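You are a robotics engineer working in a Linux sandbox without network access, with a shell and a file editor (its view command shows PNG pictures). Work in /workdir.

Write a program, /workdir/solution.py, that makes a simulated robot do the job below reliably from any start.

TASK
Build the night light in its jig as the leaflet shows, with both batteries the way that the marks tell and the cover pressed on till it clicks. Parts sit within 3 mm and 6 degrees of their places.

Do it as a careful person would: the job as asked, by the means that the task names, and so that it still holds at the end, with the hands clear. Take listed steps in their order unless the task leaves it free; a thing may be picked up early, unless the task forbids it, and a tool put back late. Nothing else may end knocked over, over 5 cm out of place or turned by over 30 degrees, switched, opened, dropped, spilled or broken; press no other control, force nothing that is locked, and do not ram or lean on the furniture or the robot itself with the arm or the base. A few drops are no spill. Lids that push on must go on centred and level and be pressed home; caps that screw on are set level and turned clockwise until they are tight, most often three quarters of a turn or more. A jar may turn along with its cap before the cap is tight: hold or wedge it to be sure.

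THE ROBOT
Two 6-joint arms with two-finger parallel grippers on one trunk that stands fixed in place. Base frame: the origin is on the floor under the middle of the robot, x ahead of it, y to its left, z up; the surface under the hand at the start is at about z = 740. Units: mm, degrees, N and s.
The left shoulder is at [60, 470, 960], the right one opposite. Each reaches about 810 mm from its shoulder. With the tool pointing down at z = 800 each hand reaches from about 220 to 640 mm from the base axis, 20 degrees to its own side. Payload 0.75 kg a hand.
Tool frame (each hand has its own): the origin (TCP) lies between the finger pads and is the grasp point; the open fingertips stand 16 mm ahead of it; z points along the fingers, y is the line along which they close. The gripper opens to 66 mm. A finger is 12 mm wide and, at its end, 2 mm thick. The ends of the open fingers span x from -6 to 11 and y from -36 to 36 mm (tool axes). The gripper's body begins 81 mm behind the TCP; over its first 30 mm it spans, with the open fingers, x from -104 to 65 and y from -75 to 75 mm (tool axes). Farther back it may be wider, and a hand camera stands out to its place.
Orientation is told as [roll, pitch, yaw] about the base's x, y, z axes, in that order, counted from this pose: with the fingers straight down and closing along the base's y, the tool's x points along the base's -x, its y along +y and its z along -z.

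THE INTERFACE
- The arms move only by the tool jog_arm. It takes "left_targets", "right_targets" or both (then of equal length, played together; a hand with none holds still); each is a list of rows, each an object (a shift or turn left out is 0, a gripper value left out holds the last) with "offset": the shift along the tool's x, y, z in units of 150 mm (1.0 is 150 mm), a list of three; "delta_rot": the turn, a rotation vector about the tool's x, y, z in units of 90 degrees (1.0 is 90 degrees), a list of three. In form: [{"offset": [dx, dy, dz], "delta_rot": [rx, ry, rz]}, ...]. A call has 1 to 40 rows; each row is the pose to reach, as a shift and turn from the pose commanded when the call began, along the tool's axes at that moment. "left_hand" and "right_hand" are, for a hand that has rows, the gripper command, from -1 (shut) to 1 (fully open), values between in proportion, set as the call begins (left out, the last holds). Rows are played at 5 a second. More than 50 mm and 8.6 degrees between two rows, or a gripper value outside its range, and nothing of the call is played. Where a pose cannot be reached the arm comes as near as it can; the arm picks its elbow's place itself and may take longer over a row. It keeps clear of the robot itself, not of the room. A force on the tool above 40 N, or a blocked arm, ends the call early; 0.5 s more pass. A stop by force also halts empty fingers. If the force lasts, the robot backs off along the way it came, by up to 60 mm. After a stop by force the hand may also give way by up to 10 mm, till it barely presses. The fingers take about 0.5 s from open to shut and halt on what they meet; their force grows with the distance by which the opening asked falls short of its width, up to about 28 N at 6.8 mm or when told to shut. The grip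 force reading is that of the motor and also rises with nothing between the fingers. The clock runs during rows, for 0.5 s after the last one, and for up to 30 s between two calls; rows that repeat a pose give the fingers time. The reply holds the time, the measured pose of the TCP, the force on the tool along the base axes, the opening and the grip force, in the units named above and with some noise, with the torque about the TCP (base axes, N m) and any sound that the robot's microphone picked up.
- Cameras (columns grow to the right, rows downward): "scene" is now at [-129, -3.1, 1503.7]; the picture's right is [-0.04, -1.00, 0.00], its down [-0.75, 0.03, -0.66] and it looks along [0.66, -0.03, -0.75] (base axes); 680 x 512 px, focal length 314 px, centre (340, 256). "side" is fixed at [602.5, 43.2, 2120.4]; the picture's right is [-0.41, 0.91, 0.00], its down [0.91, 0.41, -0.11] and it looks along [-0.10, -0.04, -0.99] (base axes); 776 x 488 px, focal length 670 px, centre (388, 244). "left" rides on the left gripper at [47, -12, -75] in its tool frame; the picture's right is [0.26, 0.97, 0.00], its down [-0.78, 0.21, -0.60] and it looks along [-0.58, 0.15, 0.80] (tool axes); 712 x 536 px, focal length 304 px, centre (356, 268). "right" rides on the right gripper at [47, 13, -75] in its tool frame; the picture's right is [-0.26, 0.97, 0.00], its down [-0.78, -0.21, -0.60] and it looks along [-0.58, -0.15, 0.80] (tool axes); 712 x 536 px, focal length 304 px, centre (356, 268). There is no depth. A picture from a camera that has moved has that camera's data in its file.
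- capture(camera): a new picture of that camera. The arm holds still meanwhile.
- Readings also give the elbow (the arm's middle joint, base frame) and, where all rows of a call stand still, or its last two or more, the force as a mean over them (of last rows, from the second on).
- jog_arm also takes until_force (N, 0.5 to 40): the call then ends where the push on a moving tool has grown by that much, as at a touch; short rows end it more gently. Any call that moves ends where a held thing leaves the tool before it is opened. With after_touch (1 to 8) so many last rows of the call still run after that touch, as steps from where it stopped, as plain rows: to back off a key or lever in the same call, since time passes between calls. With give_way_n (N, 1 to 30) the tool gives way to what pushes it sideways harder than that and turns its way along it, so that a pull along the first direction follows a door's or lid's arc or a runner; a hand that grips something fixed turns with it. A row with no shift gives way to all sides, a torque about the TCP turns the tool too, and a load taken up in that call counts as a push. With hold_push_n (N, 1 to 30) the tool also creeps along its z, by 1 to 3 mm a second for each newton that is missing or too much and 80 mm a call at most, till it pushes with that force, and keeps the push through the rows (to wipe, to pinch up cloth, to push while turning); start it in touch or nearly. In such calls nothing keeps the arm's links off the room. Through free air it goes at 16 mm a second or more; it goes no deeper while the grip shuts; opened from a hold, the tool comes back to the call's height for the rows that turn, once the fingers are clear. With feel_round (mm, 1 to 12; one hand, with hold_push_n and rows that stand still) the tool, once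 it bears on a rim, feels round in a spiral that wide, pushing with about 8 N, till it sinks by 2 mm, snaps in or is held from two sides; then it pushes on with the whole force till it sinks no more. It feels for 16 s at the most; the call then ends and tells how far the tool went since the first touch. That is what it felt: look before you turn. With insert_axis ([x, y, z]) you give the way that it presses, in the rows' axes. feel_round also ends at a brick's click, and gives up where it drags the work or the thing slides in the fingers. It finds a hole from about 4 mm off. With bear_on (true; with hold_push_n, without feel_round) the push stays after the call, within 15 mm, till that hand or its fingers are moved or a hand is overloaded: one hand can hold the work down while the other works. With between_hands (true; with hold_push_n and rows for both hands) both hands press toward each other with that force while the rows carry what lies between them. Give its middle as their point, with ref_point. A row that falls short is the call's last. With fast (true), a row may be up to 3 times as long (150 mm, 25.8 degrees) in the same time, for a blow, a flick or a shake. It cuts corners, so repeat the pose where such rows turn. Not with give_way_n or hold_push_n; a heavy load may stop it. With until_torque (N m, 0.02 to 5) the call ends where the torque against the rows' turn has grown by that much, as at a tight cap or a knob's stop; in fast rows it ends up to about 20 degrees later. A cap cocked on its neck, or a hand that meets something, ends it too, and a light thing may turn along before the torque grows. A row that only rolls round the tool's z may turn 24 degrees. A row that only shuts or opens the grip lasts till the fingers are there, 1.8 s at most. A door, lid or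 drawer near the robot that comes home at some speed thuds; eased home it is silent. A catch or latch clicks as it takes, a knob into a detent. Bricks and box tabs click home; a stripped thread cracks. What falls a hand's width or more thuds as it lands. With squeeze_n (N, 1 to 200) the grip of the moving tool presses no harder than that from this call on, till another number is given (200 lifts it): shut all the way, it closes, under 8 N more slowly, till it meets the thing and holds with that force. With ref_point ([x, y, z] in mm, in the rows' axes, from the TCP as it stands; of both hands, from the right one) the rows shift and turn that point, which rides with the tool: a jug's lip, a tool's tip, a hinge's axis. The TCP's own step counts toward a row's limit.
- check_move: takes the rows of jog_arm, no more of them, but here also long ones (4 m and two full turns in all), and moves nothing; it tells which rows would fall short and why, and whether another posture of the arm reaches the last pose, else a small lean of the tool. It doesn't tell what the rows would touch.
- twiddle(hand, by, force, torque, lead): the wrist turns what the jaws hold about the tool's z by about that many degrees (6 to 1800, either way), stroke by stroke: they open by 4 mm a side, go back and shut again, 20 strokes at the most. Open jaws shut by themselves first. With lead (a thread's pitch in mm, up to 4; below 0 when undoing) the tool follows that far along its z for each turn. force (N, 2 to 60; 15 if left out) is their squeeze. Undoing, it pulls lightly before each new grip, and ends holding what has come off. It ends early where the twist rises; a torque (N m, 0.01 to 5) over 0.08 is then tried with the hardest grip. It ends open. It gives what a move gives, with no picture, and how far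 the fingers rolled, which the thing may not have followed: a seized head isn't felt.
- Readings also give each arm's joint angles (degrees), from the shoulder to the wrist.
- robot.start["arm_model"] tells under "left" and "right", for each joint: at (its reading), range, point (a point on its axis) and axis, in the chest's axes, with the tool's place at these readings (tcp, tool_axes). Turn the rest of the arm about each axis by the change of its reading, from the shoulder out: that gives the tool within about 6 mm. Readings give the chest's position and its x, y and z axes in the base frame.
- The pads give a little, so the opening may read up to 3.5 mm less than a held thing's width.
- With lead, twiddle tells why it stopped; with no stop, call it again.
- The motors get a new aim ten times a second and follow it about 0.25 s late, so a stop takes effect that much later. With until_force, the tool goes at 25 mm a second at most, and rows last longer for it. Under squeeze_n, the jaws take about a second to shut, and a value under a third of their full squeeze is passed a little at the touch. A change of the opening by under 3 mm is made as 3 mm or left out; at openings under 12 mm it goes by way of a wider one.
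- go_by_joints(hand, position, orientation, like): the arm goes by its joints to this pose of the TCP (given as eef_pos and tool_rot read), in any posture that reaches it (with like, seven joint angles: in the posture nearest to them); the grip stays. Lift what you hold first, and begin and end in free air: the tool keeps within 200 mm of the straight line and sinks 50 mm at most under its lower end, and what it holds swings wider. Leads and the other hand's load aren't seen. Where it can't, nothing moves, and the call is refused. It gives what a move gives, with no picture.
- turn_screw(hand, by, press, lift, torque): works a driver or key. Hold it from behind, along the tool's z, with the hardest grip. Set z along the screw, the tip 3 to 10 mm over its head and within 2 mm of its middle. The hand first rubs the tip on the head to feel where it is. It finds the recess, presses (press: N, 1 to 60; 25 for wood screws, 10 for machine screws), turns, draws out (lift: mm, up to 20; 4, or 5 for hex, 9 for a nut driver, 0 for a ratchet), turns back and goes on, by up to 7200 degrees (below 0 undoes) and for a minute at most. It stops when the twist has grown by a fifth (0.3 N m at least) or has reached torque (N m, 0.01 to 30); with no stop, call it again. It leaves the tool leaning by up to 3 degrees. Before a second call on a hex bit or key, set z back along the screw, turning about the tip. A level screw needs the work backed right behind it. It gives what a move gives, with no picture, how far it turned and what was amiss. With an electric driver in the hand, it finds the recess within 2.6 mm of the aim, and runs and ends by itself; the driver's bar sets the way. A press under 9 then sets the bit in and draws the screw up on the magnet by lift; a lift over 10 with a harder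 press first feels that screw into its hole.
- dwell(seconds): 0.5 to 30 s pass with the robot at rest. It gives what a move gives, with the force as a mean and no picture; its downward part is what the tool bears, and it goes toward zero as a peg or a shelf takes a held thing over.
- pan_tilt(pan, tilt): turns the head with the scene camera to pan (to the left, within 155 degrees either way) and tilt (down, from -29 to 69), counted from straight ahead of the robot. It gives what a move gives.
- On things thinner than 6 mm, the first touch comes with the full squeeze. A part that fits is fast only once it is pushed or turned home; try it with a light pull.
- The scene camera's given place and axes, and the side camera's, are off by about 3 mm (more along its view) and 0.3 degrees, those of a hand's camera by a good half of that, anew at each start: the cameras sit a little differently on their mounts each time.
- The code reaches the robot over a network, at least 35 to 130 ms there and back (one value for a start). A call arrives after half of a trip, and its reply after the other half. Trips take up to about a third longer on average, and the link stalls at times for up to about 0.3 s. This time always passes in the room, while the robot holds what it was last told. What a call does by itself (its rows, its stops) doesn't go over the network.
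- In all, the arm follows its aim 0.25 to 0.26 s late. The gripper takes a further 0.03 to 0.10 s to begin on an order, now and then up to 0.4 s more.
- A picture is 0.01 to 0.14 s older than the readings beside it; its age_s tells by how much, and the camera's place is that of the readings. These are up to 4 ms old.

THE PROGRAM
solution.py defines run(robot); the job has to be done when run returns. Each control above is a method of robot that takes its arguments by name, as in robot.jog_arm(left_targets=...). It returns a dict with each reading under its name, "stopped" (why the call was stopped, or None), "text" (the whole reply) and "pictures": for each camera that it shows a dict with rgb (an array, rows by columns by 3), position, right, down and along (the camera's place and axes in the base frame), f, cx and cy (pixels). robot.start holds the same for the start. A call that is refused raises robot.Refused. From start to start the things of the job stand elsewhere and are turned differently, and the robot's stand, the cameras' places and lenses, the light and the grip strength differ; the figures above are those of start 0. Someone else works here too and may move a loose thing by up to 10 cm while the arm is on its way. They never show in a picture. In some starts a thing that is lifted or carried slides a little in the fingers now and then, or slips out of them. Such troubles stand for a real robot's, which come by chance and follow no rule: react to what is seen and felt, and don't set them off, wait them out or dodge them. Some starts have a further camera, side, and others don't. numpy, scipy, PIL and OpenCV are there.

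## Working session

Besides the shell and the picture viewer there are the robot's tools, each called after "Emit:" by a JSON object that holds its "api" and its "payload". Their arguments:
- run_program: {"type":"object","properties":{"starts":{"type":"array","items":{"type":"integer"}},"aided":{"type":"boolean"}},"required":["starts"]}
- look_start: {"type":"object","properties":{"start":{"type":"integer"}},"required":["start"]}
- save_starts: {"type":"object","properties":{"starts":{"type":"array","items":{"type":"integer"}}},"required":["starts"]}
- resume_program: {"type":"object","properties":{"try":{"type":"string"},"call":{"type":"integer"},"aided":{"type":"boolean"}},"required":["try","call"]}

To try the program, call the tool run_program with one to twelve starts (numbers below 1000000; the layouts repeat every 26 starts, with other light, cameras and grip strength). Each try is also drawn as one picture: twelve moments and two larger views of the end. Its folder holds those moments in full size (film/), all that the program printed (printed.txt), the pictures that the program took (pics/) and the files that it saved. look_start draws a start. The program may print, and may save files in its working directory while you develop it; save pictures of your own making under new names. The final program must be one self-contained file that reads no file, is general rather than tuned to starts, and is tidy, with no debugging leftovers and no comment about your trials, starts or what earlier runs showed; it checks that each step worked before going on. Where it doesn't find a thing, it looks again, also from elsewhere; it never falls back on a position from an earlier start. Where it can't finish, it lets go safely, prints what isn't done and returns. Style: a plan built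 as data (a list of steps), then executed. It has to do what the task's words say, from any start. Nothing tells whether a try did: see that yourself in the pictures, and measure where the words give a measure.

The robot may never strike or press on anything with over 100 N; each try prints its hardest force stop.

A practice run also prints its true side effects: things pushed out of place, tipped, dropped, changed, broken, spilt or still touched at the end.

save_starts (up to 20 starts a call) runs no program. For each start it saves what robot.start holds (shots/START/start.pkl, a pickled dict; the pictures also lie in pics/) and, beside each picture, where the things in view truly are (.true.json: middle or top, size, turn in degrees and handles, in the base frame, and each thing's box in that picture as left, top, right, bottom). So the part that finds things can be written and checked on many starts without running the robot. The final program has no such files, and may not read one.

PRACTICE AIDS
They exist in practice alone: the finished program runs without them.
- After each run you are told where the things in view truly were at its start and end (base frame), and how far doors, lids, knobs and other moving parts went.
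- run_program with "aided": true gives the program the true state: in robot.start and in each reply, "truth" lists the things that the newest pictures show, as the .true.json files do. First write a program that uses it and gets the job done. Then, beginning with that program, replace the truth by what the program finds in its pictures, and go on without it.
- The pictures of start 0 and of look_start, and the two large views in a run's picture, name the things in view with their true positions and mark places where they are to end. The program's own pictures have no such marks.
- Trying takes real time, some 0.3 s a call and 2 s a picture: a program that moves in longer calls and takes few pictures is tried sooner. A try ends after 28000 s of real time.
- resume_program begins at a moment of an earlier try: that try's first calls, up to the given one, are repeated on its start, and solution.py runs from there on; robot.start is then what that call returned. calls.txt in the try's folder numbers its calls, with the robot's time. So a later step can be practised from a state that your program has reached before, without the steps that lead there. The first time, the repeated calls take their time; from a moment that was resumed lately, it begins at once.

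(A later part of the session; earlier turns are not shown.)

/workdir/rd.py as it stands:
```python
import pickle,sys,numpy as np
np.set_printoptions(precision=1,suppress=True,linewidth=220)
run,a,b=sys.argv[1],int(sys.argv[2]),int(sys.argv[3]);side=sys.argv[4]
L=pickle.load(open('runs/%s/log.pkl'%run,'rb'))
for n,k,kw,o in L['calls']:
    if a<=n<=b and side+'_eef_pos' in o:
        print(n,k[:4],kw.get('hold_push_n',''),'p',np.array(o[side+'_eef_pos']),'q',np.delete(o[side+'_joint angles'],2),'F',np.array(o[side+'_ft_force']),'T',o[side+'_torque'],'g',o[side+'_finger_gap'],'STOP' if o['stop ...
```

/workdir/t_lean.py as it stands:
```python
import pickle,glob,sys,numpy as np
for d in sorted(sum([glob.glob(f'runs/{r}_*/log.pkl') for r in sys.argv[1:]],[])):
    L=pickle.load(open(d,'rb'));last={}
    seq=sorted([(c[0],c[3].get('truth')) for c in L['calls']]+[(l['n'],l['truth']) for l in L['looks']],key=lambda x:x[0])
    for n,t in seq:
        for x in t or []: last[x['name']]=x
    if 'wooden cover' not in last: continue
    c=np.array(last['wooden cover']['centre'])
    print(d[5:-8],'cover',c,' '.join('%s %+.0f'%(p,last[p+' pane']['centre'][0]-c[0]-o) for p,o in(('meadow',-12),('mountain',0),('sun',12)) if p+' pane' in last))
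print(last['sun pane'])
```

Emit:
{"api": "run_program", "payload": {"starts": [107,108,109,110,111,112,113,116,118,119,120,121], "aided": true}}

```text
start 107: the program ran to its end; ended at 642 s after 348 calls; force stops 0; side effects: none; picture: runs/034_start107/film.png
truly, at the start (base frame, mm): light bar middle [550.0, 160.0, 759.0], turned -90.0 degrees; meadow pane middle [485.0, -350.0, 776.0], turned -90.0 degrees; mountain pane middle [550.0, -350.0, 795.0], turned -90.0 degrees; sun pane middle [615.0, -350.0, 814.0], turned -90.0 degrees; battery middle [423.0, 218.0, 752.0], turned -3.0 degrees; battery middle [365.0, -81.0, 747.0], turned 43.0 degrees; wooden cover middle [680.0, 274.0, 765.0], turned -27.0 degrees; night light chassis middle [540.0, -100.0, 764.0], turned -90.0 degrees
truly, at the end (base frame, mm): light bar middle [539.0, -100.0, 777.0], turned -90.0 degrees; meadow pane middle [528.0, -99.0, 815.0], turned -90.0 degrees; mountain pane middle [540.0, -99.0, 834.0], turned -90.0 degrees; sun pane middle [552.0, -99.0, 852.0], turned -90.0 degrees; battery middle [540.0, -71.0, 765.0], turned -90.0 degrees; battery middle [540.0, -129.0, 765.0], turned -90.0 degrees; wooden cover middle [540.0, -100.0, 775.0], turned 90.0 degrees
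The night light is built.
calls 348 pictures 123 real 973 cpu 77 MB 311

start 108: the program ran to its end; ended at 593 s after 337 calls; force stops 0; side effects: none; picture: runs/034_start108/film.png
truly, at the start (base frame, mm): light bar middle [550.0, 260.0, 759.0], turned -90.0 degrees; meadow pane middle [485.0, -250.0, 776.0], turned -90.0 degrees; mountain pane middle [550.0, -250.0, 795.0], turned -90.0 degrees; sun pane middle [615.0, -250.0, 814.0], turned -90.0 degrees; battery middle [406.0, 96.0, 747.0], turned 153.0 degrees; battery middle [681.0, 96.0, 747.0], turned 64.0 degrees; wooden cover middle [620.0, 260.0, 769.0], turned -90.0 degrees; night light chassis middle [540.0, 0.0, 764.0], turned -90.0 degrees
truly, at the end (base frame, mm): light bar middle [539.0, 0.0, 777.0], turned -90.0 degrees; meadow pane middle [528.0, 0.0, 815.0], turned -90.0 degrees; mountain pane middle [540.0, 0.0, 834.0], turned -90.0 degrees; sun pane middle [552.0, 0.0, 852.0], turned -90.0 degrees; battery middle [540.0, 29.0, 765.0], turned -89.0 degrees; battery middle [540.0, -29.0, 766.0], turned -91.0 degrees; wooden cover middle [540.0, 0.0, 775.0], turned 90.0 degrees
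The night light is built.
calls 337 pictures 123 real 887 cpu 52 MB 271

start 109: the program ran to its end; ended at 653 s after 350 calls; force stops 0; side effects: none; picture: runs/034_start109/film.png
truly, at the start (base frame, mm): light bar middle [550.0, 160.0, 759.0], turned -90.0 degrees; meadow pane middle [485.0, -350.0, 776.0], turned -90.0 degrees; mountain pane middle [550.0, -350.0, 795.0], turned -90.0 degrees; sun pane middle [615.0, -350.0, 814.0], turned -90.0 degrees; battery middle [406.0, -64.0, 747.0], turned 127.0 degrees; battery middle [362.0, 58.0, 747.0], turned -51.0 degrees; wooden cover middle [711.0, 208.0, 766.0], turned 144.0 degrees; night light chassis middle [540.0, -100.0, 764.0], turned -90.0 degrees
truly, at the end (base frame, mm): light bar middle [539.0, -99.0, 777.0], turned -90.0 degrees; meadow pane middle [528.0, -99.0, 815.0], turned -90.0 degrees; mountain pane middle [540.0, -99.0, 834.0], turned -90.0 degrees; sun pane middle [552.0, -99.0, 852.0], turned -90.0 degrees; battery middle [540.0, -129.0, 765.0], turned -90.0 degrees; battery middle [540.0, -71.0, 765.0], turned -90.0 degrees; wooden cover middle [540.0, -100.0, 775.0], turned -90.0 degrees
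The night light is built.
calls 350 pictures 124 real 993 cpu 80 MB 309

start 110: the program ran to its end; ended at 612 s after 372 calls; force stops 1, the hardest at 40 N; side effects: none; picture: runs/034_start110/film.png
truly, at the start (base frame, mm): light bar middle [600.0, 260.0, 759.0], turned -90.0 degrees; meadow pane middle [535.0, -250.0, 776.0], turned -90.0 degrees; mountain pane middle [600.0, -250.0, 795.0], turned -90.0 degrees; sun pane middle [665.0, -250.0, 814.0], turned -90.0 degrees; battery middle [453.0, 90.0, 747.0], turned 44.0 degrees; battery middle [473.0, -106.0, 747.0], turned 133.0 degrees; wooden cover middle [670.0, 260.0, 769.0], turned -90.0 degrees
truly, at the end (base frame, mm): light bar middle [589.0, 0.0, 777.0], turned -90.0 degrees; meadow pane middle [578.0, 1.0, 815.0], turned -90.0 degrees; mountain pane middle [589.0, 0.0, 834.0], turned -90.0 degrees; sun pane middle [601.0, -1.0, 852.0], turned -90.0 degrees; battery middle [590.0, 29.0, 765.0], turned -90.0 degrees; battery middle [590.0, -29.0, 765.0], turned -90.0 degrees; wooden cover middle [590.0, 0.0, 775.0], turned -90.0 degrees
The night light is built.
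calls 372 pictures 132 real 938 cpu 51 MB 268

start 111: the program ran to its end; ended at 570 s after 325 calls; force stops 0; side effects: none; picture: runs/034_start111/film.png
truly, at the start (base frame, mm): light bar middle [550.0, 160.0, 759.0], turned -90.0 degrees; meadow pane middle [485.0, -350.0, 776.0], turned -90.0 degrees; mountain pane middle [550.0, -350.0, 795.0], turned -90.0 degrees; sun pane middle [615.0, -350.0, 814.0], turned -90.0 degrees; battery middle [372.0, -186.0, 747.0], turned -10.0 degrees; battery middle [477.0, -41.0, 747.0], turned 113.0 degrees; wooden cover middle [386.0, 92.0, 766.0], turned -25.0 degrees; night light chassis middle [540.0, -100.0, 764.0], turned -90.0 degrees
truly, at the end (base frame, mm): light bar middle [539.0, -100.0, 777.0], turned -90.0 degrees; meadow pane middle [528.0, -100.0, 815.0], turned -90.0 degrees; mountain pane middle [540.0, -99.0, 834.0], turned -90.0 degrees; sun pane middle [552.0, -99.0, 852.0], turned -90.0 degrees; battery middle [540.0, -129.0, 765.0], turned -90.0 degrees; battery middle [540.0, -71.0, 765.0], turned -90.0 degrees; wooden cover middle [540.0, -100.0, 775.0], turned 90.0 degrees
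The night light is built.
calls 325 pictures 118 real 832 cpu 60 MB 307

start 112: the program ran to its end; ended at 666 s after 371 calls; force stops 1, the hardest at 40 N; side effects: none; picture: runs/034_start112/film.png
truly, at the start (base frame, mm): light bar middle [600.0, 210.0, 759.0], turned -90.0 degrees; meadow pane middle [535.0, -300.0, 776.0], turned -90.0 degrees; mountain pane middle [600.0, -300.0, 795.0], turned -90.0 degrees; sun pane middle [665.0, -300.0, 814.0], turned -90.0 degrees; battery middle [412.0, 53.0, 747.0], turned 42.0 degrees; battery middle [437.0, -106.0, 747.0], turned 114.0 degrees; wooden cover middle [470.0, 224.0, 767.0], turned -81.0 degrees; night light chassis middle [590.0, -50.0, 764.0], turned -90.0 degrees
truly, at the end (base frame, mm): light bar middle [591.0, -50.0, 777.0], turned -90.0 degrees; meadow pane middle [578.0, -50.0, 815.0], turned -90.0 degrees; mountain pane middle [590.0, -50.0, 834.0], turned -90.0 degrees; sun pane middle [602.0, -50.0, 852.0], turned -90.0 degrees; battery middle [590.0, -21.0, 766.0], turned -90.0 degrees; battery middle [590.0, -79.0, 765.0], turned -90.0 degrees; wooden cover middle [590.0, -50.0, 775.0], turned 90.0 degrees
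The night light is built.
calls 371 pictures 132 real 1002 cpu 74 MB 307

start 113: the program ran to its end; ended at 529 s after 316 calls; force stops 0; side effects: none; picture: runs/034_start113/film.png
truly, at the start (base frame, mm): light bar middle [550.0, 260.0, 759.0], turned -90.0 degrees; meadow pane middle [485.0, -250.0, 776.0], turned -90.0 degrees; mountain pane middle [550.0, -250.0, 795.0], turned -90.0 degrees; sun pane middle [615.0, -250.0, 814.0], turned -90.0 degrees; battery middle [422.0, 299.0, 752.0], turned -12.0 degrees; battery middle [449.0, -38.0, 747.0], turned 36.0 degrees; wooden cover middle [666.0, 341.0, 766.0], turned 100.0 degrees; night light chassis middle [540.0, 0.0, 764.0], turned -90.0 degrees
truly, at the end (base frame, mm): light bar middle [540.0, 0.0, 777.0], turned -90.0 degrees; meadow pane middle [528.0, 1.0, 815.0], turned -90.0 degrees; mountain pane middle [540.0, 1.0, 834.0], turned -90.0 degrees; sun pane middle [552.0, 1.0, 852.0], turned -90.0 degrees; battery middle [540.0, 29.0, 765.0], turned -89.0 degrees; battery middle [540.0, -29.0, 766.0], turned -90.0 degrees; wooden cover middle [540.0, 0.0, 775.0], turned 90.0 degrees
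The night light is built.
calls 316 pictures 117 real 790 cpu 44 MB 263

start 116: the program ran to its end; ended at 649 s after 353 calls; force stops 0; side effects: none; picture: runs/034_start116/film.png
truly, at the start (base frame, mm): light bar middle [550.0, 160.0, 759.0], turned -90.0 degrees; meadow pane middle [485.0, -350.0, 776.0], turned -90.0 degrees; mountain pane middle [550.0, -350.0, 795.0], turned -90.0 degrees; sun pane middle [615.0, -350.0, 814.0], turned -90.0 degrees; battery middle [572.0, 321.0, 747.0], turned -75.0 degrees; battery middle [477.0, -157.0, 747.0], turned 61.0 degrees; wooden cover middle [649.0, 140.0, 769.0], turned -109.0 degrees; night light chassis middle [540.0, -100.0, 764.0], turned -90.0 degrees
truly, at the end (base frame, mm): light bar middle [541.0, -100.0, 777.0], turned -90.0 degrees; meadow pane middle [529.0, -99.0, 815.0], turned -90.0 degrees; mountain pane middle [541.0, -99.0, 834.0], turned -90.0 degrees; sun pane middle [553.0, -100.0, 852.0], turned -90.0 degrees; battery middle [541.0, -71.0, 765.0], turned -90.0 degrees; battery middle [541.0, -129.0, 765.0], turned -90.0 degrees; wooden cover middle [540.0, -100.0, 775.0], turned 90.0 degrees
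The night light is built.
calls 353 pictures 125 real 997 cpu 74 MB 308

start 118: the program ran to its end; ended at 697 s after 397 calls; force stops 1, the hardest at 40 N; side effects: none; picture: runs/034_start118/film.png
truly, at the start (base frame, mm): light bar middle [600.0, 210.0, 759.0], turned -90.0 degrees; meadow pane middle [535.0, -300.0, 776.0], turned -90.0 degrees; mountain pane middle [600.0, -300.0, 795.0], turned -90.0 degrees; sun pane middle [665.0, -300.0, 814.0], turned -90.0 degrees; battery middle [446.0, -53.0, 747.0], turned 100.0 degrees; battery middle [662.0, 211.0, 755.0], turned -12.0 degrees; wooden cover middle [454.0, 207.0, 766.0], turned 73.0 degrees; night light chassis middle [590.0, -50.0, 764.0], turned -90.0 degrees
truly, at the end (base frame, mm): light bar middle [589.0, -51.0, 777.0], turned -90.0 degrees; meadow pane middle [578.0, -50.0, 815.0], turned -90.0 degrees; mountain pane middle [590.0, -50.0, 834.0], turned -90.0 degrees; sun pane middle [602.0, -50.0, 852.0], turned -90.0 degrees; battery middle [590.0, -79.0, 766.0], turned -90.0 degrees; battery middle [590.0, -21.0, 765.0], turned -91.0 degrees; wooden cover middle [590.0, -50.0, 775.0], turned 90.0 degrees
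The night light is built.
calls 397 pictures 145 real 1038 cpu 83 MB 311

start 119: the program ran to its end; ended at 675 s after 382 calls; force stops 0; side effects: none; picture: runs/034_start119/film.png
truly, at the start (base frame, mm): light bar middle [600.0, 210.0, 759.0], turned -90.0 degrees; meadow pane middle [535.0, -300.0, 776.0], turned -90.0 degrees; mountain pane middle [600.0, -300.0, 795.0], turned -90.0 degrees; sun pane middle [665.0, -300.0, 814.0], turned -90.0 degrees; battery middle [471.0, 78.0, 747.0], turned -175.0 degrees; battery middle [491.0, 163.0, 755.0], turned -173.0 degrees; wooden cover middle [403.0, -52.0, 761.0], turned 128.0 degrees; night light chassis middle [590.0, -50.0, 764.0], turned -90.0 degrees
truly, at the end (base frame, mm): light bar middle [591.0, -50.0, 777.0], turned -90.0 degrees; meadow pane middle [578.0, -50.0, 815.0], turned -90.0 degrees; mountain pane middle [590.0, -49.0, 834.0], turned -90.0 degrees; sun pane middle [602.0, -49.0, 852.0], turned -90.0 degrees; battery middle [590.0, -79.0, 765.0], turned -90.0 degrees; battery middle [590.0, -21.0, 766.0], turned -90.0 degrees; wooden cover middle [590.0, -50.0, 775.0], turned 90.0 degrees
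The night light is built.
calls 382 pictures 131 real 962 cpu 60 MB 316

start 120: the program ran to its end; ended at 531 s after 310 calls; force stops 0; side effects: none; picture: runs/034_start120/film.png
truly, at the start (base frame, mm): light bar middle [550.0, 310.0, 759.0], turned -90.0 degrees; meadow pane middle [485.0, -200.0, 776.0], turned -90.0 degrees; mountain pane middle [550.0, -200.0, 795.0], turned -90.0 degrees; sun pane middle [615.0, -200.0, 814.0], turned -90.0 degrees; battery middle [620.0, 245.0, 755.0], turned -6.0 degrees; battery middle [736.0, 304.0, 747.0], turned 103.0 degrees; wooden cover middle [335.0, 29.0, 761.0], turned -67.0 degrees; night light chassis middle [540.0, 50.0, 764.0], turned -90.0 degrees
truly, at the end (base frame, mm): light bar middle [540.0, 51.0, 777.0], turned -90.0 degrees; meadow pane middle [528.0, 50.0, 815.0], turned -90.0 degrees; mountain pane middle [540.0, 50.0, 834.0], turned -90.0 degrees; sun pane middle [552.0, 51.0, 852.0], turned -90.0 degrees; battery middle [540.0, 21.0, 765.0], turned -90.0 degrees; battery middle [540.0, 79.0, 766.0], turned -90.0 degrees; wooden cover middle [540.0, 50.0, 775.0], turned 90.0 degrees
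The night light is built.
calls 310 pictures 115 real 771 cpu 45 MB 266

start 121: the program ran to its end; ended at 565 s after 306 calls; force stops 0; side effects: none; picture: runs/034_start121/film.png
truly, at the start (base frame, mm): light bar middle [550.0, 160.0, 759.0], turned -90.0 degrees; meadow pane middle [485.0, -350.0, 776.0], turned -90.0 degrees; mountain pane middle [550.0, -350.0, 795.0], turned -90.0 degrees; sun pane middle [615.0, -350.0, 814.0], turned -90.0 degrees; battery middle [418.0, -95.0, 747.0], turned 117.0 degrees; battery middle [613.0, -197.0, 747.0], turned 142.0 degrees; wooden cover middle [553.0, 342.0, 761.0], turned 2.0 degrees; night light chassis middle [540.0, -100.0, 764.0], turned -90.0 degrees
truly, at the end (base frame, mm): light bar middle [541.0, -100.0, 777.0], turned -90.0 degrees; meadow pane middle [529.0, -99.0, 815.0], turned -90.0 degrees; mountain pane middle [541.0, -99.0, 834.0], turned -90.0 degrees; sun pane middle [553.0, -99.0, 852.0], turned -90.0 degrees; battery middle [541.0, -71.0, 765.0], turned -90.0 degrees; battery middle [541.0, -129.0, 765.0], turned -90.0 degrees; wooden cover middle [540.0, -100.0, 775.0], turned -90.0 degrees
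The night light is built.
calls 306 pictures 112 real 860 cpu 74 MB 303
```

```bash
cd /workdir && ./sm.sh 034 | cut -c1-330; python t_lean.py $(ls runs | grep ^034)
```

```text
034_start107 [firs] L0>rest {#30 the first battery is not where it was} srch(11 first battery False) L0>rest R1. push+ [seco] R0. push+ [ligh] L1>rest R1. [cove] L1>rest R0. push+ [mead] R0. [moun] R0. [sun] R0. [withdraw] | The night light is built. | calls 348 pictures 123 real 973 cpu 77 MB 311
034_start108 [firs] L3. push+ [seco] L0>rest L19er-6>rest R1. push+ [ligh] L1. [cove] R1. push+ [mead] R1.. [moun] R1... [sun] R1.. [withdraw] | The night light is built. | calls 337 pictures 123 real 887 cpu 52 MB 271
034_start109 [firs] R2r6. push+ [seco] R0. push- push+ [ligh] L1>rest R1. [cove] L1>rest R0. push+ [mead] R0. [moun] R0. UP [sun] R0. [withdraw] | The night light is built. | calls 350 pictures 124 real 993 cpu 80 MB 309
034_start110 [firs] L5. push- push+ [seco] R6. push- push+ [ligh] L13r6. [cove] L14r8. <!#200 jog_arm 30> push- push+ [mead] R5.. [moun] R7.. [sun] R16r4. UP UP [withdraw] | The night light is built. | calls 372 pictures 132 real 938 cpu 51 MB 268
034_start111 [firs] R4r-12. push+ [seco] R0. push+ [ligh] L1>rest R1. [cove] L0>rest R0. push+ [mead] R0... [moun] R0. [sun] R0. [withdraw] | The night light is built. | calls 325 pictures 118 real 832 cpu 60 MB 307
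034_start112 [firs] L13. push+ [seco] R3. push- push+ [ligh] L1>rest R8. [cove] L0>rest R5r4. push+ [mead] R2. [moun] R3.. [sun] R22r6 <!#315 jog_arm stops so far: 1, the hardest at 40 N stopped in row 10 (right hand): the force on the tool passe> {#315 the right arm was stopped: stopped in row 10 (right hand): the force on the 
034_start113 [firs] L5r12. push+ [seco] R1>rest R2. push+ [ligh] L1. [cove] L7r8. push+ [mead] R1. [moun] R1... [sun] R1... [withdraw] | The night light is built. | calls 316 pictures 117 real 790 cpu 44 MB 263
034_start116 [firs] L0>rest R2. push+ [seco] R3r-6. push+ [ligh] L1>rest R1. [cove] L42r23 {#191 the cover can't be seen in the hand} {#196 the left arm can't get there from where it stands} ASIDE R0. push+ [mead] R0.. [moun] R0. [sun] R0. [withdraw] | The night light is built. | calls 353 pictures 125 real 997 cpu 74 MB 308
034_start118 [firs] srch(9 first battery True) L14. push- push+ [seco] R8r-12. push+ [ligh] L2>rest R9 {#147 the light bar is not where it was} srch(47 light bar True) R9.. [cove] R9. push- push+ [mead] R2. [moun] R3. [sun] R21r6 <!#322 jog_arm stops so far: 1, the hardest at 40 N stopped in row 10 (right hand): the force on the
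034_start119 [firs] L2>rest R6r-6. push+ [seco] L0>rest R2. push- push- push- [ligh] L2>rest R5. [cove] R3r4. push+ [mead] R1.. [moun] R1. [sun] R6r4. [withdraw] | The night light is built. | calls 382 pictures 131 real 962 cpu 60 MB 316
034_start120 [firs] L8er-12>rest srch(14 second battery True [613.1) L1. push+ [seco] L2. push- push+ [ligh] L0. [cove] L2r4. push+ [mead] R1. [moun] R2. [sun] R2.. [withdraw] | The night light is built. | calls 310 pictures 115 real 771 cpu 45 MB 266
034_start121 [firs] R1. push+ [seco] R1 [ligh] L1>rest R1. [cove] L0>rest R0. push+ [mead] R0. [moun] R0. [sun] R0. [withdraw] | The night light is built. | calls 306 pictures 112 real 860 cpu 74 MB 303Traceback (most recent call last):
  File "/workdir/t_lean.py", line 10, in <module>
    print(last['sun pane'])
          ^^^^
NameError: name 'last' is not defined. Did you mean: 'list'?
```

```bash
cd /workdir && for s in 112 118; do echo == $s; sed -n '/== 10 seat/,$p' runs/034_start$s/dev.txt | grep -v "^ look" | cut -c1-220 | head -48; done; cat t_lean.py
```

```text
== 112
== 10 seat sun pane #301
 - locate #301
   ~travel #302 right [ 612. -322.  877.] q [12. 31. 87. 18. 33. 49.]
    ~105 sun pane True 0.96 of 127 s0.9 moved [-0.  -0.1 -0.5 -0.5 -0.  -0.1] vs truth [ 6.3 10.7 -0.4] 0.8
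   plan sun pane right w3/20 cost 22.6 along 47 z 72 lean -42 cam up roll 6  (0 s)
 - pick #304
   ~travel #306 right [ 665. -349.  882.] q [-1. 62. 32. 43. 84. 82.]
   ~trim [ 27.    4.3 -30.4  -0.2  -0.2   0.2]
   ~trim [ 28.    4.1 -30.7   0.    0.   -0.2]
   ~trim [ 3.1 -0.3 -3.7  0.3 -0.1  0.1]
   gap 2.0 F 29.1 off plan [ 0.7  0.  -1.2  0.  -0.   0. ]
   !#315 jog_arm  stops so far: 1, the hardest at 40 N stopped in row 10 (right hand): the force on the tool passed its limit at 40 N (the readings are from after the stop); the commanded pose is now the measured one
   TROUBLE #315 the right arm was stopped: stopped in row 10 (right hand): the force on the tool passed its limit at 40 N (the readings are from after the stop); the commanded pose is now the measured one
 - insert #317
   ~travel #318 right [ 605. -100.  911.] q [ 24.  62.  25.  39.  76. 108.]
   ~travel #319 left [553.  47. 921.] q [37. 45. 53. 15. 53. 11.]
   misfit 108 over 46.7 beside 3.3 [ 0.2  4.9 46.2 -0.  -0.4  0.3] vs truth [ 2.5 11.3  3. ] 1.2
    ~109 sun pane True 0.98 of 64 s0.9 moved [ 5.2  0.1 -2.6  0.2 -2.5  0.1] vs truth [2.5 9.1 0.3] 1.3
    ?110 jig True 0.67 of 67 s0.9 / 0.73 of 68 s0.5 moved [-0.3  0.7  0.1  0.1  0.1 -0.1] vs truth [1.4 9.6 1.2] 0.9
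   ~trim [ 1.2  0.8 39.9  0.  -0.5  0.2]
    ~111 sun pane True 1.00 of 66 s1.7 moved [-0.6  0.4  0.1  0.   0.1 -0.2] vs truth [ 1.9  8.8 -0.3] 0.9
    ~112 sun pane True 0.86 of 85 s0.7 moved [-0.2 -0.4 -0.2 -0.4  0.3  0. ] vs truth [ 1.9  8.4 -1. ] 1.0
   ~trim [-0.2  1.6 19.9  0.2  0.1  0.2]
    ~113 sun pane True 0.94 of 61 s1.1 moved [-0.4  0.2 -0.1  0.1  0.1 -0.1] vs truth [2.  8.4 0.5] 1.1
    ?114 jig True 0.68 of 73 s0.7 / 0.71 of 72 s0.2 moved [-0.2 -0.1  0.2 -0.   0.1  0. ] vs truth [1.4 9.6 1.2] 1.0
    ~114 sun pane True 0.83 of 81 s0.5 moved [-0.  -0.1  0.1  0.  -0.   0.1] vs truth [1.8 8.4 0. ] 1.2
   peck [ 0.6  0.9 -0.5  0.3  0.1 -0.2]
    ~115 sun pane True 0.91 of 54 s0.4 moved [-0.7 -0.1  0.5 -0.1  0.4  0.1] vs truth [ 1.7  8.6 -0.4] 0.8
    ~116 sun pane True 0.92 of 55 s0.2 moved [ 0.1  0.2 -0.   0.1 -0.  -0. ] vs truth [ 1.5  8.5 -0.6] 0.9
   misfit 116 over 0.1 beside 0.6 [ 0.   0.5 -0.2  0.3  0.3 -0.1] vs truth [ 1.5  8.5 -0.6] 0.9
 - release #334
 - locate #336
    ~117 sun pane True 0.91 of 54 s1.2 moved [-1.6  0.3  1.   0.4  1.1  0. ] vs truth [ 1.7  9.5 -2.1] 1.0
    ?118 cover True 0.68 of 111 s0.6 / 0.67 of 111 s0.2 moved [ 0.1 -0.  -0.2 -0.   0.  -0. ] vs truth [2.  9.6 0.4] 0.9
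   misfit 118 over -1.7 beside 2.0 [-1.2 -1.6 -2.7  2.   1.3  0. ] vs truth [ 1.7  9.5 -2.1] 1.0
   misfit 118 over -1.7 beside 2.0 [-1.2 -1.6 -2.7  2.   1.3  0. ] vs truth [ 1.7  9.5 -2.1] 1.0
   misfit 118 over -1.7 beside 2.0 [-1.2 -1.6 -2.7  2.   1.3  0. ] vs truth [ 1.7  9.5 -2.1] 1.0
    ~119 sun pane True 0.95 of 54 s1.3 moved [-0.2  0.1 -0.   3.9  0.1  0.1] vs truth [1.  9.9 0.5] 1.0
   leans [-0.2  0.1 -0.   3.9  0.1  0.1]
 - stand_up #339
   ~travel #341 right [602. -52. 966.] q [23. 60. 37. 73. 66. 86.]
   ~trim [24.5  1.4 -7.6 -0.4 -0.3 -0.4]
   ~trim [19.   0.7 -5.3  0.1  0.1 -0.4]
    ?122 jig True 0.70 of 105 s0.4 / 0.70 of 105 s0.2 moved [-0.1  0.1  0.   0.   0.   0. ] vs truth [1.4 9.5 1.2] 1.0
   ~trim [ 9.6  0.4 -2.5  0.2 -0.1  0.2]
 - locate #352
    ~123 sun pane True 0.96 of 55 s1.3 moved [-0.3  0.1  0.   3.8  0.1  0.2] vs truth [1.1 9.9 0.5] 1.1
   misfit 124 over 0.1 beside 0.3 [-0.3  0.1  0.   3.8  0.1  0.2] vs truth [1.1 9.9 0.5] 1.1
== 118
== 10 seat sun pane #308
 - locate #308
   ~travel #309 right [ 610. -318.  877.] q [12. 31. 88. 18. 32. 49.]
    ~110 sun pane True 0.95 of 161 s1.3 moved [-0.1 -0.8 -0.5 -0.6 -0.1 -0.2] vs truth [ 3.9 15.  -0.7] 0.8
   plan sun pane right w3/20 cost 21.5 along 47 z 72 lean -42 cam up roll 6  (0 s)
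 - pick #311
   ~travel #313 right [ 662. -347.  878.] q [-1. 61. 35. 42. 83. 81.]
   ~trim [ 24.8   5.2 -32.4  -0.5  -0.4   0.3]
   ~trim [ 27.9   3.4 -30.1   0.1  -0.3  -0.3]
   ~trim [ 4.2 -0.1 -3.4  0.2  0.1 -0.1]
   gap 1.8 F 32.8 off plan [ 0.4  0.  -1.7  0.  -0.3  0. ]
   !#322 jog_arm  stops so far: 1, the hardest at 40 N stopped in row 10 (right hand): the force on the tool passed its limit at 40 N (the readings are from after the stop); the commanded pose is now the measured one
   TROUBLE #322 the right arm was stopped: stopped in row 10 (right hand): the force on the tool passed its limit at 40 N (the readings are from after the stop); the commanded pose is now the measured one
 - insert #324
   ~travel #325 right [601. -94. 913.] q [ 24.  61.  28.  39.  75. 107.]
   ~travel #326 left [551.  51. 918.] q [37. 44. 56. 16. 52. 10.]
   misfit 113 over 48.4 beside 1.7 [-0.7  3.2 48.1  0.3 -0.3  0.2] vs truth [-0.9 15.4  2.3] 1.4
    ~114 sun pane True 0.97 of 66 s1.1 moved [ 6.6  0.5 -2.6  0.2 -3.7 -0.2] vs truth [-0.4 13.2 -0.4] 1.0
    ?115 jig True 0.68 of 63 s0.7 / 0.68 of 63 s0.3 moved [-0.4  0.3  0.1  0.1  0.1  0. ] vs truth [-0.8 13.8  0.6] 1.1
    ~115 sun pane True 0.91 of 84 s0.6 moved [-0.1 -0.2 -0.2 -0.3  0.2  0. ] vs truth [-0.6 13.  -0.4] 1.0
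   ~trim [ 2.4  3.3 40.9  0.4 -0.3 -0.3]
    ~116 sun pane True 0.97 of 69 s1.4 moved [-0.6  0.3  0.2  0.   0.1 -0.1] vs truth [-0.3 12.7 -0.7] 0.8
    ~117 sun pane True 0.88 of 84 s0.4 moved [-0.  -0.1  0.   0.   0.   0.1] vs truth [-0.6 12.9 -0.6] 0.9
   ~trim [-0.3  0.3 18.7  0.1 -0.2  0.2]
    ~118 sun pane True 0.93 of 59 s0.2 moved [-0.1 -0.   0.   0.   0.   0. ] vs truth [-0.4 12.8 -0.2] 1.4
    ?119 cover True 0.61 of 106 s0.4 / 0.61 of 106 s0.2 moved [-0.  -0.1 -0.1  0.   0.   0. ] vs truth [-0.2 14.  -0.1] 1.2
    ~119 sun pane True 0.82 of 85 s0.1 moved [ 0.  0. -0.  0. -0.  0.] vs truth [-0.7 12.8 -0.2] 1.4
   peck [-0.4  2.9  9.5  0.1  1.  -0.5]
    ~120 sun pane True 0.94 of 56 s0.5 moved [ 0.2 -0.5  0.2 -0.2 -0.   0.2] vs truth [ 0.3 13.3 -0.2] 0.9
    ~121 sun pane True 0.90 of 64 s1.0 moved [-0.5 -0.9 -0.1 -0.4  0.2  0.4] vs truth [-0.5 13.4 -0.4] 1.4
   misfit 121 over 9.2 beside 0.9 [-0.2  1.   8.5 -0.7  0.9  0.2] vs truth [-0.5 13.4 -0.4] 1.4
   peck [ 0.5 -0.1  0.2  0.  -0.4  0.2]
    ~122 sun pane True 0.94 of 55 s0.4 moved [-0.8  0.3  0.4  0.2  0.4 -0.1] vs truth [-0.  13.5 -0.3] 1.4
    ~123 sun pane True 0.95 of 59 s0.7 moved [ 0.3  0.4 -0.   0.2 -0.1 -0.2] vs truth [ 0.2 13.2 -0.3] 1.3
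   misfit 123 over 0.6 beside 0.5 [0.  0.5 0.5 0.2 0.  0.1] vs truth [ 0.2 13.2 -0.3] 1.3
 - release #345
 - locate #347
    ~124 sun pane True 0.95 of 55 s0.7 moved [ 0.4 -0.3 -0.5  0.7  0.3  0.1] vs truth [-0.8 14.1  0.3] 1.3
    ~125 sun pane True 0.89 of 94 s0.5 moved [ 0.1 -0.  -0.4 -0.2  0.2 -0.2] vs truth [-0.5 13.8 -0.1] 1.1
   misfit 125 over 0.4 beside 0.5 [-0.5  0.2 -0.2  2.6  0.8 -0.1] vs truth [-0.5 13.8 -0.1] 1.1
   misfit 125 over 0.4 beside 0.5 [-0.5  0.2 -0.2  2.6  0.8 -0.1] vs truth [-0.5 13.8 -0.1] 1.1
   misfit 125 over 0.4 beside 0.5 [-0.5  0.2 -0.2  2.6  0.8 -0.1] vs truth [-0.5 13.8 -0.1] 1.1
    ~126 sun pane True 0.96 of 53 s1.0 moved [-0.2  0.1  0.   2.7  0.2  0. ] vs truth [-0.8 14.2  0.1] 1.2
   leans [-0.2  0.1  0.   2.7  0.2  0. ]
 - stand_up #350
   ~travel #352 right [599. -54. 965.] q [23. 59. 39. 74. 66. 85.]
    ?127 cover True 0.63 of 239 s2.0 / 0.86 of 118 s0.2 moved [ 0.5 -0.2 -0.   0.1 -0.1  0. ] vs truth [-0.3 13.9 -0.1] 1.2
   ~trim [20.2  1.1 -7.8  0.2 -0.6  0.4]
import pickle,glob,sys,numpy as np
for d in sorted(sum([glob.glob(f'runs/{r}_*/log.pkl') for r in sys.argv[1:]],[])):
    L=pickle.load(open(d,'rb'));last={}
    seq=sorted([(c[0],c[3].get('truth')) for c in L['calls']]+[(l['n'],l['truth']) for l in L['looks']],key=lambda x:x[0])
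    for n,t in seq:
        for x in t or []: last[x['name']]=x
    if 'wooden cover' not in last: continue
    c=np.array(last['wooden cover']['centre'])
    print(d[5:-8],'cover',c,' '.join('%s %+.0f'%(p,last[p+' pane']['centre'][0]-c[0]-o) for p,o in(('meadow',-12),('mountain',0),('sun',12)) if p+' pane' in last))
print(last['sun pane'])
```

```bash
cd /workdir && sed -n '/== 5 seat/,/== 6 seat/p' runs/034_start119/dev.txt | grep -v "^ look" | cut -c1-200 | tail -52
```

```text
   ~trim [ 2.4 -0.  -6.1  0.2 -0.3  0.2]
   gap 12.6 F 32.6 off plan [ 0.2  0.  -0.7  0.  -0.2  0. ]
 - insert #122
   ~travel #123 right [586. -92. 809.] q [ 31.  57.  50.  18.  52. 111.]
   ~travel #124 left [568.  59. 845.] q [24. 60. 56. 74. 58. 15.]
   misfit 34 over 32.9 beside 2.1 [ 1.8  7.9 31.9 -0.1 -0.1 -0. ] vs truth [-1.2 -3.4  0.5] -0.5
    ~35 second battery True 0.96 of 16 s0.2 moved [ 0.1 -0.1 -0.2 -0.  -0.4  0.1] vs truth [-1.3 -3.3  0.3] -0.4
    ~36 second battery True 0.98 of 67 s0.8 moved [-0.1 -0.2 -0.4 -0.1 -0.2  0.3] vs truth [-1.5 -3.3  0.2] -0.2
   ~trim [ 0.2  5.6 23.8 -0.1  0.  -0.4]
    ~37 second battery True 1.00 of 13 s0.4 moved [ 0.  -0.1  0.  -0.  -0.3  0.1] vs truth [-1.  -3.7  0.2] 0.2
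    ~38 second battery True 0.99 of 70 s0.3 moved [-0.  -0.  -0.1  0.   0.  -0. ] vs truth [-1.1 -3.9  0. ] 0.2
   ~trim [ 1.3  1.1 15.8 -0.2 -0.4  0.4]
    ~39 second battery True 0.95 of 13 s0.2 moved [ 0.  -0.   0.1 -0.  -0.1  0. ] vs truth [-1.9 -2.8  0.5] -0.1
    ~40 second battery True 0.99 of 70 s0.3 moved [ 0.   0.  -0.1  0.  -0.1 -0. ] vs truth [-1.8 -4.   0.5] -0.3
   peck [-0.6  1.1 -1.4  0.2  0.4 -0. ]
    ~41 second battery True 0.97 of 16 s0.2 moved [ 0.1  0.   0.2 -0.  -0.   0. ] vs truth [-1.3 -3.  -0.2] -0.4
    ~42 second battery True 0.98 of 66 s0.3 moved [ 0.  -0.  -0.2 -0.  -0.2  0. ] vs truth [-1.7 -3.   0.4] -0.4
   misfit 42 over -1.4 beside 1.1 [-0.6  0.6 -1.6  0.1  0.1  0.1] vs truth [-1.7 -3.   0.4] -0.4
   pushed (6, 11) False moved [ 0.1  0.2 -1.5]
 - release #143
 - locate #145
    ~43 second battery True 0.89 of 27 s0.5 moved [ 0.3 -0.3  0.3 -0.  -0.1 -0.1] vs truth [-1.7 -3.2  0.4] 0.0
    ~44 second battery True 0.95 of 70 s0.5 moved [-0.  -0.1 -0.2 -0.  -0.5 -0.2] vs truth [-1.8 -3.2  0.2] -0.2
   misfit 44 over -0.9 beside 1.1 [-0.4  0.9 -1.1  0.1 -0.5  0.2] vs truth [-1.8 -3.2  0.2] -0.2
   misfit 44 over -0.9 beside 1.1 [-0.4  0.9 -1.1  0.1 -0.5  0.2] vs truth [-1.8 -3.2  0.2] -0.2
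 - press #147
   ~travel #149 right [587. -92. 818.] q [ 29.  60.  44.  27.  59. 107.]
    ~45 second battery True 1.00 of 30 s0.4 moved [ 0.1 -0.  -0.1 -0.  -0.2 -0. ] vs truth [-1.8 -3.3  0.1] -0.3
   ~trim [  5.3   1.9 -13.6   0.1  -0.2   0.2]
    ~46 second battery True 0.97 of 36 s0.6 moved [ 0.1  0.  -0.2  0.  -0.2  0. ] vs truth [-1.8 -3.4  0. ] -0.3
   ~trim [ 3.5  2.5 -8.  -0.5  0.4 -0. ]
   pushed (8, 14, 22, 30) False moved [3.7 2.  0.4]
 - locate #161
    ~47 second battery True 0.86 of 26 s0.2 moved [-0.1 -0.2  0.2  0.   0.4 -0.2] vs truth [-2.1 -3.3  0.2] -0.5
    ~48 second battery True 0.93 of 20 s0.4 moved [ 0.2  0.  -0.3 -0.1 -0.6  0.2] vs truth [-2.1 -3.6 -0.1] -0.4
   misfit 48 over -0.9 beside 0.7 [-0.2  0.6 -1.4 -0.1 -1.2  0.1] vs truth [-2.1 -3.6 -0.1] -0.4
   misfit 48 over -0.9 beside 0.7 [-0.2  0.6 -1.4 -0.1 -1.2  0.1] vs truth [-2.1 -3.6 -0.1] -0.4
 - press #163
   ~travel #164 right [587. -93. 818.] q [ 29.  60.  43.  26.  60. 108.]
    ~49 second battery True 0.99 of 30 s0.4 moved [ 0.1 -0.  -0.1 -0.  -0.2  0.1] vs truth [-2.1 -3.6 -0.2] -0.3
   ~trim [  7.6   2.7 -16.3  -0.3   0.1  -0.1]
    ~50 second battery True 0.96 of 32 s0.5 moved [-0.1 -0.   0.   0.  -0.1  0. ] vs truth [-2.1 -3.6 -0.2] -0.3
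   ~trim [ 2.3  0.5 -7.2  0.2 -0.2  0.2]
   pushed (8, 14, 22, 30) False moved [ 2.3 -0.1  0.2]
 - locate #177
    ~51 second battery True 0.92 of 26 s0.2 moved [-0.3  0.2  0.3 -0.   0.6 -0. ] vs truth [-1.9 -3.2  0.1] -0.3
    ~52 second battery True 1.00 of 22 s0.4 moved [ 0.4  0.1 -0.4 -0.1 -0.6  0. ] vs truth [-1.8 -3.6 -0.3] -0.3
   misfit 52 over -0.9 beside 1.1 [-0.2  1.  -1.6 -0.3 -1.6  0.2] vs truth [-1.8 -3.6 -0.3] -0.3
   misfit 52 over -0.9 beside 1.1 [-0.2  1.  -1.6 -0.3 -1.6  0.2] vs truth [-1.8 -3.6 -0.3] -0.3
   misfit 52 over -0.9 beside 1.1 [-0.2  1.  -1.6 -0.3 -1.6  0.2] vs truth [-1.8 -3.6 -0.3] -0.3
   misfit 52 over -0.9 beside 1.1 [-0.2  1.  -1.6 -0.3 -1.6  0.2] vs truth [-1.8 -3.6 -0.3] -0.3
== 6 seat light bar #179
```

```bash
cd /workdir && python rd.py 034_start112 308 320 right | cut -c1-200; python rd.py 034_start118 317 326 right | cut -c1-200;  python rd.py 034_start119 345 362 right | cut -c1-200; grep -n "heard\|!#" runs/034_start119/dev.txt | cut -c1-200; grep -h "plan sun" runs/0{27,28,29,34}_*/dev.txt | sort | uniq -c | sort -k7 -n | tail -40 | cut -c1-120
```

```text
308 jog_  p [ 658.8 -360.   869.5] q [-2.4 62.3 33.4 42.8 85.3 77.9] F [-0.6  0.6  2.9] T [-0.08, 0.14, 0.05] g 20.2  
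310 jog_  p [ 658.6 -359.4  870.6] q [-2.4 62.7 32.6 43.  85.9 77.8] F [ 2.6 -0.2  2.2] T [-0.06, 0.16, 0.02] g 20.2  
312 jog_  p [ 657.8 -359.6  834. ] q [-2.4 65.1 34.9 43.3 82.7 74.9] F [-5.6  0.5  2.9] T [-0.09, 0.15, 0.02] g 20.2  
313 jog_  p [ 657.9 -359.   828.2] q [-2.4 65.7 34.9 43.6 82.3 74.3] F [-7.5  0.1  2.6] T [-0.04, 0.16, 0.04] g 20.2  
314 jog_  p [ 659.6 -359.1  828.2] q [-2.4 65.6 35.  43.6 81.8 74. ] F [ 0.7 -0.6  2.6] T [0.02, 0.07, 0.02] g 2.0  
315 jog_  p [ 659.1 -355.2  835.3] q [-1.7 65.6 33.1 42.1 83.3 77.5] F [ 6.8 -0.4  1.3] T [0.06, 0.05, 0.09] g 2.2 STOP 
316 go_b  p [ 659.8 -355.2  835.2] q [-1.8 65.6 33.1 42.2 83.1 77.3] F [ 7.4  0.6 -1.5] T [0.13, -0.06, 0.1] g 2.0  
317 jog_  p [ 657.  -356.3  873.6] q [-1.8 63.3 30.1 41.5 87.7 81.1] F [ 0.   0.1 -5.5] T [0.01, -0.17, 0.0] g 2.0  
318 jog_  p [ 603.5 -111.9  910.5] q [ 22.5  61.7  26.2  38.9  78.  104. ] F [ 2.9  0.4 -4.6] T [-0.01, 0.07, 0.16] g 2.0  
319 jog_  p [ 603.8 -111.8  911. ] q [ 22.5  61.6  26.2  38.9  77.9 104. ] F [ 3.1  0.6 -4.2] T [-0.02, 0.03, 0.13] g 2.0  
320 jog_  p [ 603.9 -111.9  911.5] q [ 22.5  61.6  26.2  38.9  77.9 104. ] F [ 2.8  1.4 -3.4] T [0.01, 0.07, 0.15] g 2.0  
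317 jog_  p [ 650.6 -351.6  856.3] q [ 0.  61.5 35.  36.8 84.7 79.1] F [4.5 0.3 2. ] T [-0.07, 0.13, 0.0] g 19.6  
319 jog_  p [ 649.7 -350.8  820.8] q [-0.2 64.3 36.6 37.6 81.7 76.1] F [-2.4  0.2  2. ] T [-0.12, 0.06, -0.07] g 19.6  
320 jog_  p [ 649.7 -350.6  814.1] q [-0.2 65.  36.4 37.8 81.4 76.1] F [-6.1  0.1  3.4] T [-0.08, 0.1, 0.03] g 19.6  
321 jog_  p [ 651.4 -350.6  814.3] q [-0.2 65.  36.6 38.1 80.8 75.7] F [7.7 0.2 1.8] T [-0.17, 0.13, -0.01] g 1.8  
322 jog_  p [ 650.6 -345.7  824.2] q [ 0.7 65.4 33.2 36.3 83.6 79.7] F [-12.3   0.   -0.3] T [-0.09, -0.11, 0.09] g 2.1 STOP 
323 go_b  p [ 651.3 -345.9  824.7] q [ 0.7 65.5 33.  36.2 83.6 79.5] F [-12.8   0.9  -1.6] T [0.16, -0.32, -0.03] g 2.1  
324 jog_  p [ 649.1 -347.   860. ] q [ 0.7 63.  30.9 35.5 87.7 82.9] F [-0.3  0.6 -5.7] T [0.08, -0.14, 0.02] g 1.8  
325 jog_  p [ 595.1 -103.5  899.3] q [ 24.9  60.5  28.7  33.5  76.3 105.1] F [14.6  6.4 -1.5] T [-0.18, -0.02, 0.15] g 1.8  
326 jog_  p [ 595.6 -103.   900.2] q [ 24.9  60.4  28.7  33.6  76.2 105.1] F [15.7  6.8 -1.9] T [-0.15, 0.02, 0.14] g 1.8  
345 jog_  p [ 605.6 -342.8  882.4] q [ 9.1 28.1 91.5 23.2 30.3 45.4] F [1.5 0.5 4.1] T [0.07, 0.16, -0.03] g 13.0  
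346 jog_  p [ 603.6 -343.   879.8] q [ 9.1 28.3 91.5 23.  30.8 45.4] F [-5.9 -0.6  2. ] T [0.06, -0.05, -0.06] g 65.9  
348 jog_  p [ 605.2 -343.2  879.9] q [ 9.  28.3 91.5 23.1 30.3 45.6] F [-1.6  0.3  1.8] T [-0.02, -0.08, 0.0] g 19.8  
349 jog_  p [ 662.4 -357.1  898.7] q [-4.  59.7 36.9 51.  84.1 81.4] F [-7.2 -0.2  1.8] T [-0.07, 0.01, 0.11] g 19.8  
351 jog_  p [ 664.2 -357.2  887.7] q [-4.  61.3 35.8 51.  84.  81.2] F [ 2.6 -1.1  3.6] T [-0.1, 0.16, 0.06] g 19.8  
353 jog_  p [ 664.4 -357.   889.1] q [-4.  61.7 34.9 51.1 84.5 81.7] F [ 2.1 -0.2  2.7] T [-0.16, 0.15, 0.01] g 19.8  
355 jog_  p [ 665.7 -357.   853.2] q [-4.  64.5 36.4 51.6 81.7 78.3] F [0.1 0.  3.1] T [-0.06, 0.14, -0.03] g 19.8  
356 jog_  p [ 665.3 -357.7  848.3] q [-4.  64.7 36.8 51.5 81.3 77.7] F [ 2.2 -0.8  2.9] T [0.02, 0.14, -0.05] g 19.8  
357 jog_  p [ 665.1 -357.4  844.7] q [-4.  64.8 37.2 51.5 80.9 77.3] F [1.9 0.5 2.2] T [-0.05, 0.14, 0.01] g 19.8  
358 jog_  p [ 664.6 -357.9  844. ] q [-4.1 64.8 37.5 51.9 80.9 77. ] F [ 8.6 -0.2  3.6] T [-0.18, 0.11, 0.0] g 1.8  
359 jog_  p [ 660.8 -358.1  888.2] q [-4.1 60.9 36.6 51.2 84.5 81.1] F [ 0.7 -0.3 -5.5] T [0.01, -0.17, 0.0] g 1.8  
360 jog_  p [ 615.9 -104.7  943.2] q [ 20.9  59.4  29.2  48.3  73.1 105.5] F [-14.8  -4.7  -2.6] T [0.08, -0.07, 0.03] g 1.8  
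361 jog_  p [ 616.  -104.7  944. ] q [ 20.9  59.4  29.   48.3  73.1 105.5] F [-13.7  -5.   -2.7] T [0.07, -0.07, 0.02] g 1.8  
101:   !#82 jog_arm 11 heard: snap
342:   !#265 jog_arm 24 heard: snap
      1    plan sun pane right w3/20 cost 0.9 along 18 z 95 lean -24 cam up roll 0  (0 s)
      1    plan sun pane right w3/20 cost 1.9 along 17 z 96 lean -48 cam up roll 0  (0 s)
      1    plan sun pane right w3/20 cost 1.9 along 17 z 97 lean -54 cam up roll 0  (0 s)
      1    plan sun pane right w3/20 cost 16.3 along 47 z 97 lean -54 cam up roll 4  (0 s)
      1    plan sun pane right w3/20 cost 17.0 along 47 z 97 lean -54 cam up roll 4  (0 s)
      1    plan sun pane right w3/20 cost 17.2 along 47 z 97 lean -54 cam up roll 4  (0 s)
      1    plan sun pane right w3/20 cost 2.0 along 17 z 97 lean -54 cam up roll 0  (0 s)
      1    plan sun pane right w3/20 cost 2.1 along 17 z 97 lean -54 cam up roll 0  (0 s)
      1    plan sun pane right w3/20 cost 2.6 along 17 z 97 lean -60 cam up roll 0  (0 s)
      1    plan sun pane right w3/20 cost 20.9 along 47 z 72 lean -42 cam up roll 6  (0 s)
      1    plan sun pane right w3/20 cost 21.2 along 47 z 72 lean -42 cam up roll 6  (0 s)
      1    plan sun pane right w3/20 cost 21.5 along 47 z 72 lean -42 cam up roll 6  (0 s)
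      1    plan sun pane right w3/20 cost 21.6 along 47 z 72 lean -42 cam up roll 6  (0 s)
      1    plan sun pane right w3/20 cost 22.6 along 47 z 72 lean -42 cam up roll 6  (0 s)
      1    plan sun pane right w3/20 cost 6.8 along 37 z 84 lean -48 cam up roll 4  (0 s)
      1    plan sun pane right w3/20 cost 7.3 along 27 z 92 lean -48 cam up roll 4  (0 s)
      2    plan sun pane right w3/20 cost 2.7 along 17 z 97 lean -60 cam up roll 0  (0 s)
      3    plan sun pane right w3/20 cost 0.8 along 18 z 95 lean -24 cam up roll 0  (0 s)
      5    plan sun pane right w3/20 cost 0.7 along 18 z 95 lean -24 cam up roll 0  (0 s)
      5    plan sun pane right w3/20 cost 1.6 along 17 z 96 lean -48 cam up roll 0  (0 s)
      7    plan sun pane right w3/20 cost 0.9 along 18 z 95 lean -30 cam up roll 0  (0 s)
      8    plan sun pane right w3/20 cost 1.7 along 17 z 96 lean -48 cam up roll 0  (0 s)
```

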